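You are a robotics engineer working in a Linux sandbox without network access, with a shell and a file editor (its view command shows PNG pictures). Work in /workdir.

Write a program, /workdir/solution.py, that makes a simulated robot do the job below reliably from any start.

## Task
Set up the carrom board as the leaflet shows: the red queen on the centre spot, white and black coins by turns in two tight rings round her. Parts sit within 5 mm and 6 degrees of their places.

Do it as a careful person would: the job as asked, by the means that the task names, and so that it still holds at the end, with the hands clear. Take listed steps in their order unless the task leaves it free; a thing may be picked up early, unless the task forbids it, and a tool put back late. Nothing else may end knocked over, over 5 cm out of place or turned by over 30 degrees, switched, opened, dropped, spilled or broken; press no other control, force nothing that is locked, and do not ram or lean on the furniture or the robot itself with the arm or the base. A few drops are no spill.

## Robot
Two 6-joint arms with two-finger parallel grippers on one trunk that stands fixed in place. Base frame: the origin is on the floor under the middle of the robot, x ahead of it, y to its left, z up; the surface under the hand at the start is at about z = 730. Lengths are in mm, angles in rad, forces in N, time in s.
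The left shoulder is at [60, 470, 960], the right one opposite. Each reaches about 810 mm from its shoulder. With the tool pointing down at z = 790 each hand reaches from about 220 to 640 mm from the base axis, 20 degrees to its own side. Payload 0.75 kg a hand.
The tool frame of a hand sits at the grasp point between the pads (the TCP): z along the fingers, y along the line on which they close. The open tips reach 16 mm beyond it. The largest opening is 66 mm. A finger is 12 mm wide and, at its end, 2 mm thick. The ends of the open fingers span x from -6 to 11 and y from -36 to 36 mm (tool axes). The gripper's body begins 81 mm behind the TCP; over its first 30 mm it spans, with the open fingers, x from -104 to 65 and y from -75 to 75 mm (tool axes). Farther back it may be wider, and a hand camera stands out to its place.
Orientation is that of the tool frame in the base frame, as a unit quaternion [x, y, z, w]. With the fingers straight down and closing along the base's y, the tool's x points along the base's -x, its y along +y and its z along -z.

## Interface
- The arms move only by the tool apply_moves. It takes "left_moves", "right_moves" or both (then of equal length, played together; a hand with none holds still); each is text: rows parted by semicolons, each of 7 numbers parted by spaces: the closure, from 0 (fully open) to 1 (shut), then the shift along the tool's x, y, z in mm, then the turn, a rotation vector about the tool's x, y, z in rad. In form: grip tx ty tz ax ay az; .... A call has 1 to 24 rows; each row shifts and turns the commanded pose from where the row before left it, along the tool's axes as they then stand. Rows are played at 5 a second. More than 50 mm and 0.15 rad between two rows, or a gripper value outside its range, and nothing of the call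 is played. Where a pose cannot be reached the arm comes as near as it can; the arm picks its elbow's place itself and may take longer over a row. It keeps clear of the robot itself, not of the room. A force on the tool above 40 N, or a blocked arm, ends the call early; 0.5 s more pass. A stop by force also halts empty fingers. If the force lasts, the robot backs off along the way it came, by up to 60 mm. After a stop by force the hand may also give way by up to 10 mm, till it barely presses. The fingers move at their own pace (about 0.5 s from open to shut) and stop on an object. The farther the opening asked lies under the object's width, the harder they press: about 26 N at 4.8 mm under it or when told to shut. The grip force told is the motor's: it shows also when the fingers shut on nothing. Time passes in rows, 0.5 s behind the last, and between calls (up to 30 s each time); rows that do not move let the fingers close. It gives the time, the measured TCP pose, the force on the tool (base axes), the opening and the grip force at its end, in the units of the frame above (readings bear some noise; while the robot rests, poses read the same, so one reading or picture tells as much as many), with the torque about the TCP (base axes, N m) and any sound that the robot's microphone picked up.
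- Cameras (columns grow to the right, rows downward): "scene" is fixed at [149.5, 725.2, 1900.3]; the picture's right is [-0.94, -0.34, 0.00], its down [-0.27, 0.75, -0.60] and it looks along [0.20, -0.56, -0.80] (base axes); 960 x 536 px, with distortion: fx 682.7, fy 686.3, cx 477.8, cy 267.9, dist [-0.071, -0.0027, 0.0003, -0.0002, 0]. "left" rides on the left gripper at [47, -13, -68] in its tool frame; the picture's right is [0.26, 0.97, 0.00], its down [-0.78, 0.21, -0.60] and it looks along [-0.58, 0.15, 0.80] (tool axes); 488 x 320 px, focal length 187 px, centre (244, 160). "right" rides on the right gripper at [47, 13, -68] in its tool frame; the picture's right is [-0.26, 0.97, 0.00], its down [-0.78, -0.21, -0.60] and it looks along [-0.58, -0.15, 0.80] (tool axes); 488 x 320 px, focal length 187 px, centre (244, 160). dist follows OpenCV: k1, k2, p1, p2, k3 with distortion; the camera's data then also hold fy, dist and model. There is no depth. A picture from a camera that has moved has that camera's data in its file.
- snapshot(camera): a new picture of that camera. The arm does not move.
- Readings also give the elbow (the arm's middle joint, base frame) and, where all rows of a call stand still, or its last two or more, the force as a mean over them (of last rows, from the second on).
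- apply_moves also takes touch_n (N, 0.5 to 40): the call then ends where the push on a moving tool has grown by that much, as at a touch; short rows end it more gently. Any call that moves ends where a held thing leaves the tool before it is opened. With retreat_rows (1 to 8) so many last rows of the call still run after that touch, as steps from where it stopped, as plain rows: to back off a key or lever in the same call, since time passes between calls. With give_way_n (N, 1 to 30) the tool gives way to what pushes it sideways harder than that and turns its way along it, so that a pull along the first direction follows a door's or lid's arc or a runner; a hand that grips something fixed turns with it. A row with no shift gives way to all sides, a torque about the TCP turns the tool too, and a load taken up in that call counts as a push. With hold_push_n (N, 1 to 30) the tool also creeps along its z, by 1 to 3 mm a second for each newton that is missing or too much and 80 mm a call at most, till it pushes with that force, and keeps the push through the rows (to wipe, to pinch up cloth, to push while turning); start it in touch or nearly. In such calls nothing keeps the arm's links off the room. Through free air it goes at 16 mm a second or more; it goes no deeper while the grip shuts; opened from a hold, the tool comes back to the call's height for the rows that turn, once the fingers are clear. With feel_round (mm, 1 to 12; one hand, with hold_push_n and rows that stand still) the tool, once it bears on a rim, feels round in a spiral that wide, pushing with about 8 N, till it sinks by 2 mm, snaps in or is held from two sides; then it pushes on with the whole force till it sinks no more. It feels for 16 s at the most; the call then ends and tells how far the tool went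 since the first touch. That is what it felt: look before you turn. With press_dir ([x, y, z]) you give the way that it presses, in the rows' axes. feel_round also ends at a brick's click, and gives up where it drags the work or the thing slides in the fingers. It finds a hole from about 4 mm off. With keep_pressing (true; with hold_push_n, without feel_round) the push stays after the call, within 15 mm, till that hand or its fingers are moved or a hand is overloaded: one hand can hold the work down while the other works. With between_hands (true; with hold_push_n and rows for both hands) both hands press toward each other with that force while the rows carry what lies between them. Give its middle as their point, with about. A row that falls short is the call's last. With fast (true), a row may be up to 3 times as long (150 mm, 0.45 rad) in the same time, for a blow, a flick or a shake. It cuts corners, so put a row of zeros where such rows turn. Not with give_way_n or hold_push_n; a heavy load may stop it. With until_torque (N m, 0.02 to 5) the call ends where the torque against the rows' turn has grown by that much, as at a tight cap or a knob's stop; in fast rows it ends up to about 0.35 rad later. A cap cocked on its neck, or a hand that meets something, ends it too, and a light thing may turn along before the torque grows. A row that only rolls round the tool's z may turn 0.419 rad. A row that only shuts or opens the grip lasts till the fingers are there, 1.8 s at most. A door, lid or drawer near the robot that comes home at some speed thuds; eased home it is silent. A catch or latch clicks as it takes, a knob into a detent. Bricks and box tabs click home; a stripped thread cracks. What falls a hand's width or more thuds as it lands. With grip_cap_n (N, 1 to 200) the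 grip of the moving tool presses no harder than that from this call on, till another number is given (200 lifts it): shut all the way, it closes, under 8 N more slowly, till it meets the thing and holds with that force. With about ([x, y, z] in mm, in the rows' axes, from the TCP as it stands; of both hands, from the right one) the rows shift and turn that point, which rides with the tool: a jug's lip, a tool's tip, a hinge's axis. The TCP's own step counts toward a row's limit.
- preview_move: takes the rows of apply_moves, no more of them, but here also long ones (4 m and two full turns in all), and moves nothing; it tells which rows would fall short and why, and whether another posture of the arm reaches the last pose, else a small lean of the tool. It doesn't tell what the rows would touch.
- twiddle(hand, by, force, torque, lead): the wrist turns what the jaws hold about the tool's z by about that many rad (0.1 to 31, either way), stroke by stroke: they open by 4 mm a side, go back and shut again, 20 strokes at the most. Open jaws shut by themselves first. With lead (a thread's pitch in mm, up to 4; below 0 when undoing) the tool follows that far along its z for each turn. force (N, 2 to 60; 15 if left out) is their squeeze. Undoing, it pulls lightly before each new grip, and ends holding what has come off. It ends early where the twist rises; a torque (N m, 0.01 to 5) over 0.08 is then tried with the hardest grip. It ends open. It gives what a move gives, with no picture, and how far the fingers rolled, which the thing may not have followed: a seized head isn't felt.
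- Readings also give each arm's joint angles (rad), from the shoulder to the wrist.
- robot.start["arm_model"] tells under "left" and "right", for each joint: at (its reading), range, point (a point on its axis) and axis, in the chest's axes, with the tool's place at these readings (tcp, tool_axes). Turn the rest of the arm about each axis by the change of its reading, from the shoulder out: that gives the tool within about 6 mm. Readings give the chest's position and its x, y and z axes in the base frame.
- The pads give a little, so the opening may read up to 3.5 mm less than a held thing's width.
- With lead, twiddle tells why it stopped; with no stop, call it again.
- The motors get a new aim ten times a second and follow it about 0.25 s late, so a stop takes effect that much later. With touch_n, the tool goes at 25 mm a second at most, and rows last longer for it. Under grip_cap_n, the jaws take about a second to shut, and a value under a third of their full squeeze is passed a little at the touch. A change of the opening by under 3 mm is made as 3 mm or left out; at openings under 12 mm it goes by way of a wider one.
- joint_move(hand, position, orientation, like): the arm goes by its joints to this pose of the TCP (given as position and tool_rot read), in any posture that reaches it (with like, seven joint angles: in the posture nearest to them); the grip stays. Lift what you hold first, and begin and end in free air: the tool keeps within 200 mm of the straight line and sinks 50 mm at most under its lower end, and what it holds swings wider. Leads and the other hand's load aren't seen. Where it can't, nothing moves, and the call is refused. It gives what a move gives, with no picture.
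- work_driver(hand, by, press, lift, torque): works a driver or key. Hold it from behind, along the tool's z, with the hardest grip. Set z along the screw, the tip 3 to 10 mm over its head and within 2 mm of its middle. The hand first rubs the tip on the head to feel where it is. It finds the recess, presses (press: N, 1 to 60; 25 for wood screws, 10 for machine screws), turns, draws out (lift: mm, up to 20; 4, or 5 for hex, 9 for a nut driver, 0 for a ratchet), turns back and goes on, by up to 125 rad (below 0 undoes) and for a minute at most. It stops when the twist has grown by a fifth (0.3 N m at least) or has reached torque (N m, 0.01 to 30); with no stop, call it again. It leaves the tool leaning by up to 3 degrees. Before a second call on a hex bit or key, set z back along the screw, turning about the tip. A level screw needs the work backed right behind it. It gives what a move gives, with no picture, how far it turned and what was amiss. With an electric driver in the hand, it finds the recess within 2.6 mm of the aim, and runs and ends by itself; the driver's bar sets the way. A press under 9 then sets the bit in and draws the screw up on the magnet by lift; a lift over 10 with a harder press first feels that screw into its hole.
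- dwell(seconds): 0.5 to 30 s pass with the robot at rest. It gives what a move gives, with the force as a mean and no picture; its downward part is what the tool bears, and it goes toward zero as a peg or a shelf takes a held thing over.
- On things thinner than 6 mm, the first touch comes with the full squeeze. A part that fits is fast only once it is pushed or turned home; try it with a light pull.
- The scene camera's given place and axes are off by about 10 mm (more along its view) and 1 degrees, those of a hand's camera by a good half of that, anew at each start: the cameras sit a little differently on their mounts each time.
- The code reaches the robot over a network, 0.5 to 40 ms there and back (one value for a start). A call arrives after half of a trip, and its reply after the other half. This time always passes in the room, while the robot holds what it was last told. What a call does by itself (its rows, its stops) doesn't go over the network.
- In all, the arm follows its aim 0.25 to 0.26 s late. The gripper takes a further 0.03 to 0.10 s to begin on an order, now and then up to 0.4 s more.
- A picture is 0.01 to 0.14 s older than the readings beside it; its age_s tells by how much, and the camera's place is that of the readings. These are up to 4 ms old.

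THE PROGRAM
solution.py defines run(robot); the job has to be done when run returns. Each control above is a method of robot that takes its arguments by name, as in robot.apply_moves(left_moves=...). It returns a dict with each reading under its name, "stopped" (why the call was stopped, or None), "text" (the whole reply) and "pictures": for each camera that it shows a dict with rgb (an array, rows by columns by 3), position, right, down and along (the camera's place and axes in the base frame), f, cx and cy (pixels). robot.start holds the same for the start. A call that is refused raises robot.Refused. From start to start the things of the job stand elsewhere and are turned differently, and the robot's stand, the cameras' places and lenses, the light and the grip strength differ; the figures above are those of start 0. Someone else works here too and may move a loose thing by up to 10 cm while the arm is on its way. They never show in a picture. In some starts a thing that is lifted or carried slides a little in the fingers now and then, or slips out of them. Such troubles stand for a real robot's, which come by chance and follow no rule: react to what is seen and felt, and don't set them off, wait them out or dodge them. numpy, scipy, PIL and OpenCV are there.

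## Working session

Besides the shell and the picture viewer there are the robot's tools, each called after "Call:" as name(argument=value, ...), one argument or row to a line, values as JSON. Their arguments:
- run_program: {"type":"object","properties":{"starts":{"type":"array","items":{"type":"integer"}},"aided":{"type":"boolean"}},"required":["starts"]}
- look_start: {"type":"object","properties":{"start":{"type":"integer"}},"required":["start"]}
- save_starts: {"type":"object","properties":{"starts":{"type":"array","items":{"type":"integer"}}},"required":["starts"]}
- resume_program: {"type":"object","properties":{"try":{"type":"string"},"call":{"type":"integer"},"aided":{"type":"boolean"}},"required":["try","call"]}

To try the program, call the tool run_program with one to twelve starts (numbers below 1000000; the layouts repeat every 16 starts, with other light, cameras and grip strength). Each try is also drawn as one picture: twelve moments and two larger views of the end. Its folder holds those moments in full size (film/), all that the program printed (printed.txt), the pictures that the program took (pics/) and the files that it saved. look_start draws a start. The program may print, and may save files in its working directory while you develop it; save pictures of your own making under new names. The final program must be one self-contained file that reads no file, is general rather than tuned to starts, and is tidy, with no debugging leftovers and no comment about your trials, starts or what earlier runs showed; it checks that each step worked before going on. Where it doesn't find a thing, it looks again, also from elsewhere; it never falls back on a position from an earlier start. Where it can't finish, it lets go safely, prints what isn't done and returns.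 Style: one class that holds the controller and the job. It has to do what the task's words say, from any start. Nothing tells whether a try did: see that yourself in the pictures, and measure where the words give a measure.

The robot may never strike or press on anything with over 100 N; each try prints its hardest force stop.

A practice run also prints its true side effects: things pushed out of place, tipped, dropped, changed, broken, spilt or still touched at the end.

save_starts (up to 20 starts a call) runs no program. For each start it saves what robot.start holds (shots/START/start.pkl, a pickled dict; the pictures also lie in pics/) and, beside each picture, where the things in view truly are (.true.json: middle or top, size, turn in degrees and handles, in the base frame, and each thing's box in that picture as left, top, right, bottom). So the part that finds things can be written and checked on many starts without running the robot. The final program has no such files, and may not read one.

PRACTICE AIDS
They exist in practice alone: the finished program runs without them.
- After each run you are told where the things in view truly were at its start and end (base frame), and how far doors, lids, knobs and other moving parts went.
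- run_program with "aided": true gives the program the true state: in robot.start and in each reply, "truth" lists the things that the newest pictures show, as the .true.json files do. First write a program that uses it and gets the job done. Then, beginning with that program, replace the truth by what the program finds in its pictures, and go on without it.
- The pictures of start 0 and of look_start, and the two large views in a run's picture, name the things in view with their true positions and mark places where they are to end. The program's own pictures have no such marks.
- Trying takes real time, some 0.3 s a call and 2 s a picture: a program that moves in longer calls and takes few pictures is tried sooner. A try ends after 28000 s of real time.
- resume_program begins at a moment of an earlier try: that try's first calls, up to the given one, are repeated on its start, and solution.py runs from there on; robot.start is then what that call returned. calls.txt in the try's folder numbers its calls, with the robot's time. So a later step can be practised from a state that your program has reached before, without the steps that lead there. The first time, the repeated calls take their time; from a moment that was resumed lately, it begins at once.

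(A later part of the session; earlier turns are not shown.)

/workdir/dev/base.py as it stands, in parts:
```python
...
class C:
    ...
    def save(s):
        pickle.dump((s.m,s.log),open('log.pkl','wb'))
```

Call:
run_program(
  starts=[20000,31009,42018,53027,64036,75045,86054,97063,108072,119081],
)

```text
start 20000: the program ran to its end; ended at 889 s after 690 calls; force stops 0; side effects: none; picture: runs/063_start20000/film.png
truly, at the start (base frame, mm): carrom board middle [539.0, -110.0, 744.0], turned -90.0 degrees; red queen middle [526.0, 281.0, 740.0], turned -3.0 degrees; white carrom coin middle [322.0, 228.0, 740.0], turned -3.0 degrees; white carrom coin middle [372.0, 230.0, 740.0], turned -3.0 degrees; white carrom coin middle [425.0, 226.0, 740.0], turned -3.0 degrees; white carrom coin middle [472.0, 226.0, 740.0], turned -3.0 degrees; white carrom coin middle [526.0, 220.0, 740.0], turned -3.0 degrees; white carrom coin middle [326.0, 289.0, 740.0], turned -3.0 degrees; white carrom coin middle [378.0, 287.0, 740.0], turned -3.0 degrees; white carrom coin middle [426.0, 283.0, 740.0], turned -3.0 degrees; white carrom coin middle [477.0, 283.0, 740.0], turned -3.0 degrees; black carrom coin middle [331.0, -532.0, 740.0], turned 6.0 degrees; black carrom coin middle [384.0, -524.0, 740.0], turned 6.0 degrees; black carrom coin middle [434.0, -518.0, 740.0], turned 6.0 degrees; black carrom coin middle [482.0, -511.0, 740.0], turned 6.0 degrees; black carrom coin middle [531.0, -507.0, 740.0], turned 6.0 degrees
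truly, at the end (base frame, mm): carrom board middle [540.0, -110.0, 744.0], turned -90.0 degrees; red queen middle [540.0, -110.0, 748.0], turned -49.0 degrees; white carrom coin middle [572.0, -163.0, 748.0], turned -5.0 degrees; white carrom coin middle [525.0, -137.0, 748.0], turned -20.0 degrees; white carrom coin middle [510.0, -56.0, 748.0], turned -23.0 degrees; white carrom coin middle [571.0, -56.0, 748.0], turned -43.0 degrees; white carrom coin middle [479.0, -112.0, 748.0], turned -10.0 degrees; white carrom coin middle [525.0, -84.0, 748.0], turned -17.0 degrees; white carrom coin middle [570.0, -110.0, 748.0], turned -43.0 degrees; white carrom coin middle [510.0, -165.0, 748.0], turned -41.0 degrees; black carrom coin middle [541.0, -163.0, 748.0], turned 20.0 degrees; black carrom coin middle [509.0, -110.0, 748.0], turned 20.0 degrees; black carrom coin middle [587.0, -135.0, 748.0], turned 23.0 degrees; black carrom coin middle [540.0, -56.0, 748.0], turned 24.0 degrees; black carrom coin middle [494.0, -137.0, 748.0], turned 5.0 degrees; black carrom coin middle [555.0, -136.0, 748.0], turned 10.0 degrees
Beginning anew: a black coin is no longer where it was seen.
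The board is set up; no coin is more than 1.9 mm off.

start 31009: the program ran to its end; ended at 917 s after 708 calls; force stops 0; side effects: none; picture: runs/063_start31009/film.png
truly, at the start (base frame, mm): carrom board middle [538.0, -97.0, 744.0], turned -90.0 degrees; red queen middle [538.0, 304.0, 740.0], turned -8.0 degrees; white carrom coin middle [330.0, 268.0, 740.0], turned -8.0 degrees; white carrom coin middle [381.0, 265.0, 740.0], turned -8.0 degrees; white carrom coin middle [433.0, 257.0, 740.0], turned -8.0 degrees; white carrom coin middle [480.0, 253.0, 740.0], turned -8.0 degrees; white carrom coin middle [533.0, 243.0, 740.0], turned -8.0 degrees; white carrom coin middle [339.0, 328.0, 740.0], turned -8.0 degrees; white carrom coin middle [391.0, 322.0, 740.0], turned -8.0 degrees; white carrom coin middle [438.0, 314.0, 740.0], turned -8.0 degrees; white carrom coin middle [490.0, 310.0, 740.0], turned -8.0 degrees; black carrom coin middle [326.0, -494.0, 740.0], turned -5.0 degrees; black carrom coin middle [380.0, -496.0, 740.0], turned -5.0 degrees; black carrom coin middle [430.0, -499.0, 740.0], turned -5.0 degrees; black carrom coin middle [478.0, -501.0, 740.0], turned -5.0 degrees; black carrom coin middle [528.0, -507.0, 740.0], turned -5.0 degrees
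truly, at the end (base frame, mm): carrom board middle [538.0, -97.0, 744.0], turned -90.0 degrees; red queen middle [540.0, -97.0, 748.0], turned -51.0 degrees; white carrom coin middle [509.0, -152.0, 748.0], turned -7.0 degrees; white carrom coin middle [523.0, -124.0, 748.0], turned -16.0 degrees; white carrom coin middle [570.0, -95.0, 748.0], turned -37.0 degrees; white carrom coin middle [601.0, -98.0, 748.0], turned -44.0 degrees; white carrom coin middle [569.0, -44.0, 748.0], turned -41.0 degrees; white carrom coin middle [477.0, -97.0, 748.0], turned -16.0 degrees; white carrom coin middle [523.0, -70.0, 748.0], turned -29.0 degrees; white carrom coin middle [508.0, -43.0, 748.0], turned -38.0 degrees; white carrom coin middle [571.0, -150.0, 748.0], turned -40.0 degrees; black carrom coin middle [539.0, -150.0, 748.0], turned -6.0 degrees; black carrom coin middle [554.0, -124.0, 748.0], turned 5.0 degrees; black carrom coin middle [491.0, -70.0, 748.0], turned 9.0 degrees; black carrom coin middle [554.0, -70.0, 748.0], turned 12.0 degrees; black carrom coin middle [585.0, -70.0, 748.0], turned 21.0 degrees
Beginning anew: a black coin is no longer where it was seen.
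The board is set up; no coin is more than 2.0 mm off.

start 42018: the program ran to its end; ended at 884 s after 679 calls; force stops 0; side effects: none; picture: runs/063_start42018/film.png
truly, at the start (base frame, mm): carrom board middle [538.0, -147.0, 744.0], turned -90.0 degrees; red queen middle [546.0, 232.0, 740.0], turned -2.0 degrees; white carrom coin middle [344.0, 175.0, 740.0], turned -2.0 degrees; white carrom coin middle [394.0, 178.0, 740.0], turned -2.0 degrees; white carrom coin middle [447.0, 175.0, 740.0], turned -2.0 degrees; white carrom coin middle [494.0, 175.0, 740.0], turned -2.0 degrees; white carrom coin middle [547.0, 171.0, 740.0], turned -2.0 degrees; white carrom coin middle [346.0, 237.0, 740.0], turned -2.0 degrees; white carrom coin middle [398.0, 235.0, 740.0], turned -2.0 degrees; white carrom coin middle [446.0, 232.0, 740.0], turned -2.0 degrees; white carrom coin middle [498.0, 233.0, 740.0], turned -2.0 degrees; black carrom coin middle [328.0, -538.0, 740.0], turned 1.0 degrees; black carrom coin middle [383.0, -535.0, 740.0], turned 1.0 degrees; black carrom coin middle [433.0, -534.0, 740.0], turned 1.0 degrees; black carrom coin middle [481.0, -531.0, 740.0], turned 1.0 degrees; black carrom coin middle [530.0, -532.0, 740.0], turned 1.0 degrees
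truly, at the end (base frame, mm): carrom board middle [538.0, -147.0, 744.0], turned -90.0 degrees; red queen middle [539.0, -147.0, 748.0], turned -43.0 degrees; white carrom coin middle [508.0, -200.0, 748.0], turned -7.0 degrees; white carrom coin middle [477.0, -147.0, 748.0], turned -21.0 degrees; white carrom coin middle [569.0, -147.0, 748.0], turned -25.0 degrees; white carrom coin middle [508.0, -93.0, 748.0], turned -47.0 degrees; white carrom coin middle [569.0, -93.0, 748.0], turned -43.0 degrees; white carrom coin middle [569.0, -200.0, 748.0], turned -11.0 degrees; white carrom coin middle [523.0, -174.0, 748.0], turned -20.0 degrees; white carrom coin middle [523.0, -120.0, 748.0], turned -37.0 degrees; white carrom coin middle [600.0, -146.0, 748.0], turned -39.0 degrees; black carrom coin middle [539.0, -200.0, 748.0], turned 14.0 degrees; black carrom coin middle [508.0, -148.0, 748.0], turned 20.0 degrees; black carrom coin middle [585.0, -174.0, 748.0], turned 24.0 degrees; black carrom coin middle [539.0, -93.0, 748.0], turned 33.0 degrees; black carrom coin middle [585.0, -120.0, 748.0], turned 30.0 degrees
Beginning anew: a black coin is no longer where it was seen.
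The board is set up; no coin is more than 1.5 mm off.

start 53027: the program ran to its end; ended at 894 s after 700 calls; force stops 0; side effects: none; picture: runs/063_start53027/film.png
truly, at the start (base frame, mm): carrom board middle [538.0, -97.0, 744.0], turned -90.0 degrees; red queen middle [550.0, 295.0, 740.0], turned -3.0 degrees; white carrom coin middle [345.0, 243.0, 740.0], turned -3.0 degrees; white carrom coin middle [396.0, 244.0, 740.0], turned -3.0 degrees; white carrom coin middle [449.0, 240.0, 740.0], turned -3.0 degrees; white carrom coin middle [496.0, 240.0, 740.0], turned -3.0 degrees; white carrom coin middle [549.0, 234.0, 740.0], turned -3.0 degrees; white carrom coin middle [350.0, 304.0, 740.0], turned -3.0 degrees; white carrom coin middle [402.0, 301.0, 740.0], turned -3.0 degrees; white carrom coin middle [450.0, 297.0, 740.0], turned -3.0 degrees; white carrom coin middle [501.0, 297.0, 740.0], turned -3.0 degrees; black carrom coin middle [327.0, -482.0, 740.0], turned -1.0 degrees; black carrom coin middle [381.0, -481.0, 740.0], turned -1.0 degrees; black carrom coin middle [431.0, -481.0, 740.0], turned -1.0 degrees; black carrom coin middle [479.0, -480.0, 740.0], turned -1.0 degrees; black carrom coin middle [529.0, -483.0, 740.0], turned -1.0 degrees
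truly, at the end (base frame, mm): carrom board middle [539.0, -96.0, 744.0], turned -90.0 degrees; red queen middle [539.0, -95.0, 748.0], turned -39.0 degrees; white carrom coin middle [479.0, -95.0, 748.0], turned -6.0 degrees; white carrom coin middle [525.0, -69.0, 748.0], turned -15.0 degrees; white carrom coin middle [508.0, -42.0, 748.0], turned -37.0 degrees; white carrom coin middle [570.0, -148.0, 748.0], turned -39.0 degrees; white carrom coin middle [570.0, -43.0, 748.0], turned -42.0 degrees; white carrom coin middle [523.0, -123.0, 748.0], turned -11.0 degrees; white carrom coin middle [509.0, -150.0, 748.0], turned -23.0 degrees; white carrom coin middle [570.0, -96.0, 748.0], turned -36.0 degrees; white carrom coin middle [601.0, -96.0, 748.0], turned -39.0 degrees; black carrom coin middle [540.0, -148.0, 748.0], turned -1.0 degrees; black carrom coin middle [555.0, -122.0, 748.0], turned 5.0 degrees; black carrom coin middle [540.0, -41.0, 748.0], turned 8.0 degrees; black carrom coin middle [509.0, -95.0, 748.0], turned 18.0 degrees; black carrom coin middle [494.0, -68.0, 748.0], turned 25.0 degrees
Beginning anew: a red coin is no longer where it was seen.
The board is set up; no coin is more than 1.4 mm off.

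start 64036: the program ran to its end; ended at 892 s after 689 calls; force stops 0; side effects: none; picture: runs/063_start64036/film.png
truly, at the start (base frame, mm): carrom board middle [538.0, -97.0, 744.0], turned -90.0 degrees; red queen middle [530.0, 299.0, 740.0], turned -5.0 degrees; white carrom coin middle [324.0, 254.0, 740.0], turned -5.0 degrees; white carrom coin middle [374.0, 254.0, 740.0], turned -5.0 degrees; white carrom coin middle [427.0, 248.0, 740.0], turned -5.0 degrees; white carrom coin middle [474.0, 246.0, 740.0], turned -5.0 degrees; white carrom coin middle [527.0, 238.0, 740.0], turned -5.0 degrees; white carrom coin middle [330.0, 315.0, 740.0], turned -5.0 degrees; white carrom coin middle [382.0, 311.0, 740.0], turned -5.0 degrees; white carrom coin middle [430.0, 305.0, 740.0], turned -5.0 degrees; white carrom coin middle [481.0, 303.0, 740.0], turned -5.0 degrees; black carrom coin middle [341.0, -538.0, 740.0], turned 9.0 degrees; black carrom coin middle [395.0, -528.0, 740.0], turned 9.0 degrees; black carrom coin middle [444.0, -520.0, 740.0], turned 9.0 degrees; black carrom coin middle [491.0, -510.0, 740.0], turned 9.0 degrees; black carrom coin middle [540.0, -504.0, 740.0], turned 9.0 degrees
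truly, at the end (base frame, mm): carrom board middle [539.0, -96.0, 744.0], turned -90.0 degrees; red queen middle [539.0, -95.0, 748.0], turned -45.0 degrees; white carrom coin middle [509.0, -149.0, 748.0], turned -7.0 degrees; white carrom coin middle [477.0, -95.0, 748.0], turned -20.0 degrees; white carrom coin middle [524.0, -68.0, 748.0], turned -22.0 degrees; white carrom coin middle [509.0, -42.0, 748.0], turned -45.0 degrees; white carrom coin middle [571.0, -43.0, 748.0], turned -40.0 degrees; white carrom coin middle [572.0, -149.0, 748.0], turned -14.0 degrees; white carrom coin middle [525.0, -122.0, 748.0], turned -22.0 degrees; white carrom coin middle [571.0, -95.0, 748.0], turned -39.0 degrees; white carrom coin middle [602.0, -96.0, 748.0], turned -37.0 degrees; black carrom coin middle [540.0, -149.0, 748.0], turned 30.0 degrees; black carrom coin middle [508.0, -95.0, 748.0], turned 23.0 degrees; black carrom coin middle [494.0, -68.0, 748.0], turned 31.0 degrees; black carrom coin middle [541.0, -42.0, 748.0], turned 30.0 degrees; black carrom coin middle [586.0, -69.0, 748.0], turned 37.0 degrees
The board is set up; no coin is more than 2.2 mm off.

start 75045: the program ran to its end; ended at 933 s after 708 calls; force stops 0; side effects: none; picture: runs/063_start75045/film.png
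truly, at the start (base frame, mm): carrom board middle [540.0, -89.0, 744.0], turned -89.0 degrees; red queen middle [559.0, 295.0, 740.0], turned -5.0 degrees; white carrom coin middle [353.0, 250.0, 740.0], turned -5.0 degrees; white carrom coin middle [403.0, 249.0, 740.0], turned -5.0 degrees; white carrom coin middle [456.0, 244.0, 740.0], turned -5.0 degrees; white carrom coin middle [503.0, 242.0, 740.0], turned -5.0 degrees; white carrom coin middle [556.0, 234.0, 740.0], turned -5.0 degrees; white carrom coin middle [359.0, 311.0, 740.0], turned -5.0 degrees; white carrom coin middle [411.0, 306.0, 740.0], turned -5.0 degrees; white carrom coin middle [459.0, 301.0, 740.0], turned -5.0 degrees; white carrom coin middle [510.0, 299.0, 740.0], turned -5.0 degrees; black carrom coin middle [324.0, -482.0, 740.0], turned -2.0 degrees; black carrom coin middle [379.0, -482.0, 740.0], turned -2.0 degrees; black carrom coin middle [429.0, -483.0, 740.0], turned -2.0 degrees; black carrom coin middle [477.0, -482.0, 740.0], turned -2.0 degrees; black carrom coin middle [526.0, -485.0, 740.0], turned -2.0 degrees
truly, at the end (base frame, mm): carrom board middle [541.0, -89.0, 744.0], turned -89.0 degrees; red queen middle [541.0, -88.0, 748.0], turned -47.0 degrees; white carrom coin middle [512.0, -143.0, 748.0], turned -13.0 degrees; white carrom coin middle [480.0, -90.0, 748.0], turned -9.0 degrees; white carrom coin middle [525.0, -63.0, 748.0], turned -36.0 degrees; white carrom coin middle [511.0, -35.0, 748.0], turned -40.0 degrees; white carrom coin middle [572.0, -36.0, 748.0], turned -40.0 degrees; white carrom coin middle [573.0, -141.0, 748.0], turned -21.0 degrees; white carrom coin middle [527.0, -115.0, 748.0], turned -25.0 degrees; white carrom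 coin middle [573.0, -88.0, 748.0], turned -37.0 degrees; white carrom coin middle [603.0, -88.0, 748.0], turned -44.0 degrees; black carrom coin middle [543.0, -142.0, 748.0], turned -4.0 degrees; black carrom coin middle [557.0, -115.0, 748.0], turned 5.0 degrees; black carrom coin middle [589.0, -115.0, 748.0], turned 11.0 degrees; black carrom coin middle [541.0, -36.0, 748.0], turned 11.0 degrees; black carrom coin middle [511.0, -89.0, 748.0], turned 25.0 degrees
Beginning anew: a white coin is no longer where it was seen.
The board is set up; no coin is more than 1.8 mm off.

start 86054: the program ran to its end; ended at 884 s after 681 calls; force stops 0; side effects: none; picture: runs/063_start86054/film.png
truly, at the start (base frame, mm): carrom board middle [590.0, -81.0, 744.0], turned -90.0 degrees; red queen middle [609.0, 307.0, 740.0], turned 0.0 degrees; white carrom coin middle [408.0, 244.0, 740.0], turned 0.0 degrees; white carrom coin middle [458.0, 248.0, 740.0], turned 0.0 degrees; white carrom coin middle [511.0, 247.0, 740.0], turned 0.0 degrees; white carrom coin middle [558.0, 249.0, 740.0], turned 0.0 degrees; white carrom coin middle [612.0, 246.0, 740.0], turned 0.0 degrees; white carrom coin middle [409.0, 305.0, 740.0], turned 0.0 degrees; white carrom coin middle [461.0, 305.0, 740.0], turned 0.0 degrees; white carrom coin middle [509.0, 304.0, 740.0], turned 0.0 degrees; white carrom coin middle [561.0, 307.0, 740.0], turned 0.0 degrees; black carrom coin middle [399.0, -514.0, 740.0], turned 8.0 degrees; black carrom coin middle [453.0, -504.0, 740.0], turned 8.0 degrees; black carrom coin middle [502.0, -496.0, 740.0], turned 8.0 degrees; black carrom coin middle [549.0, -487.0, 740.0], turned 8.0 degrees; black carrom coin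 middle [599.0, -482.0, 740.0], turned 8.0 degrees
truly, at the end (base frame, mm): carrom board middle [592.0, -80.0, 744.0], turned -90.0 degrees; red queen middle [592.0, -80.0, 748.0], turned -40.0 degrees; white carrom coin middle [562.0, -134.0, 748.0], turned 2.0 degrees; white carrom coin middle [577.0, -107.0, 748.0], turned -24.0 degrees; white carrom coin middle [561.0, -27.0, 748.0], turned -22.0 degrees; white carrom coin middle [654.0, -81.0, 748.0], turned -46.0 degrees; white carrom coin middle [624.0, -134.0, 748.0], turned -39.0 degrees; white carrom coin middle [531.0, -80.0, 748.0], turned -14.0 degrees; white carrom coin middle [577.0, -54.0, 748.0], turned -21.0 degrees; white carrom coin middle [624.0, -80.0, 748.0], turned -24.0 degrees; white carrom coin middle [624.0, -26.0, 748.0], turned -40.0 degrees; black carrom coin middle [592.0, -133.0, 748.0], turned 19.0 degrees; black carrom coin middle [546.0, -107.0, 748.0], turned 25.0 degrees; black carrom coin middle [609.0, -106.0, 748.0], turned 33.0 degrees; black carrom coin middle [562.0, -80.0, 748.0], turned 35.0 degrees; black carrom coin middle [546.0, -53.0, 748.0], turned 40.0 degrees
The board is set up; no coin is more than 1.4 mm off.

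start 97063: the program ran to its end; ended at 866 s after 679 calls; force stops 0; side effects: none; picture: runs/063_start97063/film.png
truly, at the start (base frame, mm): carrom board middle [538.0, -97.0, 744.0], turned -90.0 degrees; red queen middle [544.0, 307.0, 740.0], turned 2.0 degrees; white carrom coin middle [346.0, 236.0, 740.0], turned 2.0 degrees; white carrom coin middle [396.0, 242.0, 740.0], turned 2.0 degrees; white carrom coin middle [449.0, 243.0, 740.0], turned 2.0 degrees; white carrom coin middle [496.0, 247.0, 740.0], turned 2.0 degrees; white carrom coin middle [550.0, 246.0, 740.0], turned 2.0 degrees; white carrom coin middle [344.0, 297.0, 740.0], turned 2.0 degrees; white carrom coin middle [396.0, 299.0, 740.0], turned 2.0 degrees; white carrom coin middle [444.0, 300.0, 740.0], turned 2.0 degrees; white carrom coin middle [496.0, 305.0, 740.0], turned 2.0 degrees; black carrom coin middle [351.0, -490.0, 740.0], turned -1.0 degrees; black carrom coin middle [405.0, -488.0, 740.0], turned -1.0 degrees; black carrom coin middle [455.0, -489.0, 740.0], turned -1.0 degrees; black carrom coin middle [504.0, -487.0, 740.0], turned -1.0 degrees; black carrom coin middle [553.0, -490.0, 740.0], turned -1.0 degrees
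truly, at the end (base frame, mm): carrom board middle [539.0, -96.0, 744.0], turned -90.0 degrees; red queen middle [540.0, -96.0, 748.0], turned -42.0 degrees; white carrom coin middle [508.0, -150.0, 748.0], turned -1.0 degrees; white carrom coin middle [523.0, -124.0, 748.0], turned -14.0 degrees; white carrom coin middle [570.0, -96.0, 748.0], turned -23.0 degrees; white carrom coin middle [600.0, -96.0, 748.0], turned -39.0 degrees; white carrom coin middle [569.0, -44.0, 748.0], turned -39.0 degrees; white carrom coin middle [572.0, -150.0, 748.0], turned -7.0 degrees; white carrom coin middle [477.0, -97.0, 748.0], turned -14.0 degrees; white carrom coin middle [523.0, -71.0, 748.0], turned -31.0 degrees; white carrom coin middle [508.0, -43.0, 748.0], turned -32.0 degrees; black carrom coin middle [540.0, -149.0, 748.0], turned 4.0 degrees; black carrom coin middle [508.0, -97.0, 748.0], turned 8.0 degrees; black carrom coin middle [585.0, -122.0, 748.0], turned 12.0 degrees; black carrom coin middle [554.0, -70.0, 748.0], turned 23.0 degrees; black carrom coin middle [586.0, -70.0, 748.0], turned 31.0 degrees
The board is set up; no coin is more than 2.0 mm off.

start 108072: the program ran to its end; ended at 907 s after 696 calls; force stops 0; side effects: none; picture: runs/063_start108072/film.png
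truly, at the start (base frame, mm): carrom board middle [588.0, -147.0, 744.0], turned -90.0 degrees; red queen middle [594.0, 253.0, 740.0], turned -6.0 degrees; white carrom coin middle [388.0, 210.0, 740.0], turned -6.0 degrees; white carrom coin middle [438.0, 209.0, 740.0], turned -6.0 degrees; white carrom coin middle [491.0, 203.0, 740.0], turned -6.0 degrees; white carrom coin middle [538.0, 201.0, 740.0], turned -6.0 degrees; white carrom coin middle [591.0, 192.0, 740.0], turned -6.0 degrees; white carrom coin middle [395.0, 271.0, 740.0], turned -6.0 degrees; white carrom coin middle [446.0, 266.0, 740.0], turned -6.0 degrees; white carrom coin middle [494.0, 260.0, 740.0], turned -6.0 degrees; white carrom coin middle [546.0, 258.0, 740.0], turned -6.0 degrees; black carrom coin middle [373.0, -541.0, 740.0], turned 2.0 degrees; black carrom coin middle [428.0, -537.0, 740.0], turned 2.0 degrees; black carrom coin middle [478.0, -535.0, 740.0], turned 2.0 degrees; black carrom coin middle [526.0, -531.0, 740.0], turned 2.0 degrees; black carrom coin middle [575.0, -531.0, 740.0], turned 2.0 degrees
truly, at the end (base frame, mm): carrom board middle [589.0, -147.0, 744.0], turned -90.0 degrees; red queen middle [589.0, -147.0, 748.0], turned -43.0 degrees; white carrom coin middle [620.0, -200.0, 748.0], turned -8.0 degrees; white carrom coin middle [558.0, -201.0, 748.0], turned -20.0 degrees; white carrom coin middle [574.0, -121.0, 748.0], turned -24.0 degrees; white carrom coin middle [558.0, -93.0, 748.0], turned -35.0 degrees; white carrom coin middle [619.0, -93.0, 748.0], turned -42.0 degrees; white carrom coin middle [527.0, -147.0, 748.0], turned -14.0 degrees; white carrom coin middle [574.0, -172.0, 748.0], turned -23.0 degrees; white carrom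 coin middle [619.0, -147.0, 748.0], turned -24.0 degrees; white carrom coin middle [651.0, -146.0, 748.0], turned -39.0 degrees; black carrom coin middle [589.0, -200.0, 748.0], turned 23.0 degrees; black carrom coin middle [558.0, -148.0, 748.0], turned 24.0 degrees; black carrom coin middle [636.0, -172.0, 748.0], turned 30.0 degrees; black carrom coin middle [589.0, -92.0, 748.0], turned 37.0 degrees; black carrom coin middle [635.0, -120.0, 748.0], turned 31.0 degrees
Beginning anew: a black coin is no longer where it was seen.
The board is set up; no coin is more than 1.7 mm off.

start 119081: the program ran to its end; ended at 992 s after 772 calls; force stops 0; side effects: none; picture: runs/063_start119081/film.png
truly, at the start (base frame, mm): carrom board middle [638.0, -97.0, 744.0], turned -90.0 degrees; red queen middle [664.0, 314.0, 740.0], turned -12.0 degrees; white carrom coin middle [455.0, 295.0, 740.0], turned -12.0 degrees; white carrom coin middle [505.0, 288.0, 740.0], turned -12.0 degrees; white carrom coin middle [556.0, 276.0, 740.0], turned -12.0 degrees; white carrom coin middle [603.0, 268.0, 740.0], turned -12.0 degrees; white carrom coin middle [654.0, 253.0, 740.0], turned -12.0 degrees; white carrom coin middle [469.0, 355.0, 740.0], turned -12.0 degrees; white carrom coin middle [519.0, 344.0, 740.0], turned -12.0 degrees; white carrom coin middle [566.0, 332.0, 740.0], turned -12.0 degrees; white carrom coin middle [617.0, 324.0, 740.0], turned -12.0 degrees; black carrom coin middle [452.0, -516.0, 740.0], turned 8.0 degrees; black carrom coin middle [506.0, -506.0, 740.0], turned 8.0 degrees; black carrom coin middle [555.0, -498.0, 740.0], turned 8.0 degrees; black carrom coin middle [603.0, -489.0, 740.0], turned 8.0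 degrees; black carrom coin middle [652.0, -484.0, 740.0], turned 8.0 degrees
truly, at the end (base frame, mm): carrom board middle [639.0, -96.0, 744.0], turned -90.0 degrees; red queen middle [641.0, -96.0, 748.0], turned -49.0 degrees; white carrom coin middle [624.0, -70.0, 748.0], turned -22.0 degrees; white carrom coin middle [671.0, -151.0, 748.0], turned -23.0 degrees; white carrom coin middle [608.0, -43.0, 748.0], turned -38.0 degrees; white carrom coin middle [623.0, -123.0, 748.0], turned -39.0 degrees; white carrom coin middle [671.0, -43.0, 748.0], turned -60.0 degrees; white carrom coin middle [607.0, -150.0, 748.0], turned -38.0 degrees; white carrom coin middle [671.0, -97.0, 748.0], turned -50.0 degrees; white carrom coin middle [577.0, -96.0, 748.0], turned -38.0 degrees; white carrom coin middle [701.0, -96.0, 748.0], turned -63.0 degrees; black carrom coin middle [593.0, -123.0, 748.0], turned 25.0 degrees; black carrom coin middle [656.0, -123.0, 748.0], turned 29.0 degrees; black carrom coin middle [609.0, -96.0, 748.0], turned 39.0 degrees; black carrom coin middle [687.0, -69.0, 748.0], turned 17.0 degrees; black carrom coin middle [594.0, -71.0, 748.0], turned 46.0 degrees
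The board is set up; no coin is more than 2.3 mm off.
```

```bash
cd /workdir && md5sum solution.py && ls runs | tail -15 && python3 - <<'E'
import glob
from PIL import Image
ds=sorted(glob.glob('runs/063_*'))
print(ds)
for d in ds[:1]:
    import os
    print(os.listdir(d))
E
cat tmp/score.py | head -60
```

```text
f6ba1e62b611062ecae6b320a43e0f3f  solution.py
061_start616
062_start603
062_start617
062_start624
062_start629
063_start108072
063_start119081
063_start20000
063_start31009
063_start42018
063_start53027
063_start64036
063_start75045
063_start86054
063_start97063
['runs/063_start108072', 'runs/063_start119081', 'runs/063_start20000', 'runs/063_start31009', 'runs/063_start42018', 'runs/063_start53027', 'runs/063_start64036', 'runs/063_start75045', 'runs/063_start86054', 'runs/063_start97063']
['film', 'calls.txt', 'solution.py', 'printed.txt', 'pics', 'film.png']
import numpy as np, sys
def places(p):
    out=[('r',0j)]
    for k in range(6):
        a=np.exp(1j*k*np.pi/3)
        out+=[('b' if k%2 else 'w',p*a),('w',2*p*a),('b',3**.5*p*a*np.exp(1j*np.pi/6))]
    return out
for line in sys.stdin:
    if not line.strip(): continue
    name,board,*coins=line.split('|')
    bx,by,t=map(float,board.split())
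    res=[]
    for p in (30.0,30.8,31.5):
        e=[]
        for grp in coins:
            kind,*v=grp.split()
            for x,y in np.array(v,float).reshape(-1,2):
                z=(complex(x-bx,y-by))*np.exp(-1j*np.radians(t+90))
                e.append(min(abs(z-q) for k,q in places(p) if k==kind))
        res.append(f"pitch {p}: max {max(e):.1f}")
    print(name,len(e),'coins',' '.join(res))
```

```bash
cd /workdir && python3 - <<'E'
import glob
from PIL import Image, ImageDraw
ds=sorted(glob.glob('runs/063_*'))
W,H=440,360
M=Image.new('RGB',(W*4,H*3))
for i,d in enumerate(ds):
    p=sorted(glob.glob(d+'/pics/*_right.png'))[-1]
    im=Image.open(p).convert('RGB').crop((140,0,360,180)).resize((W,H),Image.LANCZOS)
    ImageDraw.Draw(im).text((4,4),d.split('/')[-1],fill=(255,0,0))
    M.paste(im,((i%4)*W,(i//4)*H))
M.save('tmp/a.png')
E
for d in runs/063_*; do echo == $d; md5sum $d/solution.py; tail -n 4 $d/printed.txt; done; ls runs/063_start20000/film
```

```text
== runs/063_start108072
f6ba1e62b611062ecae6b320a43e0f3f  runs/063_start108072/solution.py
Beginning anew: a black coin is no longer where it was seen.
The board is set up; no coin is more than 1.7 mm off.
== runs/063_start119081
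f6ba1e62b611062ecae6b320a43e0f3f  runs/063_start119081/solution.py
The board is set up; no coin is more than 2.3 mm off.
== runs/063_start20000
f6ba1e62b611062ecae6b320a43e0f3f  runs/063_start20000/solution.py
Beginning anew: a black coin is no longer where it was seen.
The board is set up; no coin is more than 1.9 mm off.
== runs/063_start31009
f6ba1e62b611062ecae6b320a43e0f3f  runs/063_start31009/solution.py
Beginning anew: a black coin is no longer where it was seen.
The board is set up; no coin is more than 2.0 mm off.
== runs/063_start42018
f6ba1e62b611062ecae6b320a43e0f3f  runs/063_start42018/solution.py
Beginning anew: a black coin is no longer where it was seen.
The board is set up; no coin is more than 1.5 mm off.
== runs/063_start53027
f6ba1e62b611062ecae6b320a43e0f3f  runs/063_start53027/solution.py
Beginning anew: a red coin is no longer where it was seen.
The board is set up; no coin is more than 1.4 mm off.
== runs/063_start64036
f6ba1e62b611062ecae6b320a43e0f3f  runs/063_start64036/solution.py
The board is set up; no coin is more than 2.2 mm off.
== runs/063_start75045
f6ba1e62b611062ecae6b320a43e0f3f  runs/063_start75045/solution.py
Beginning anew: a white coin is no longer where it was seen.
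The board is set up; no coin is more than 1.8 mm off.
== runs/063_start86054
f6ba1e62b611062ecae6b320a43e0f3f  runs/063_start86054/solution.py
The board is set up; no coin is more than 1.4 mm off.
== runs/063_start97063
f6ba1e62b611062ecae6b320a43e0f3f  runs/063_start97063/solution.py
The board is set up; no coin is more than 2.0 mm off.
00_0s.png
01_38s.png
02_62s.png
03_103s.png
04_152s.png
05_221s.png
06_276s.png
07_383s.png
08_530s.png
09_692s.png
10_767s.png
11_889s.png
```

View /workdir/tmp/a.png

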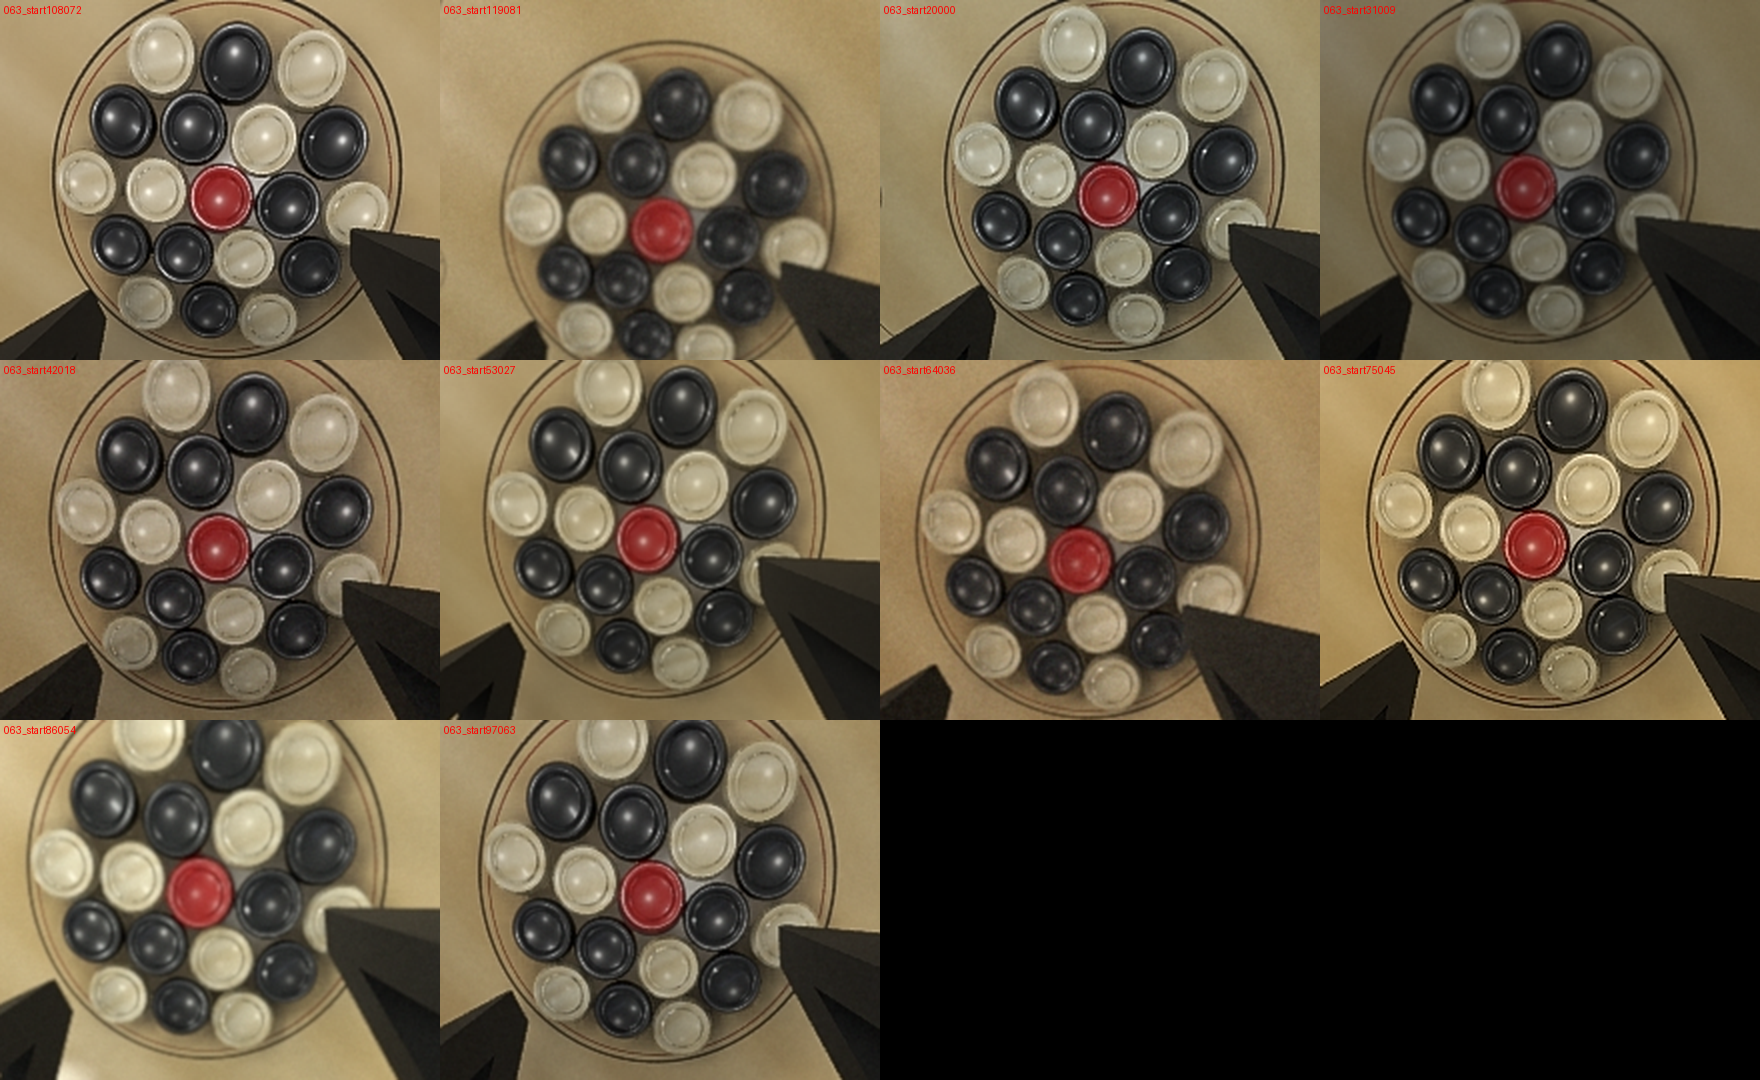

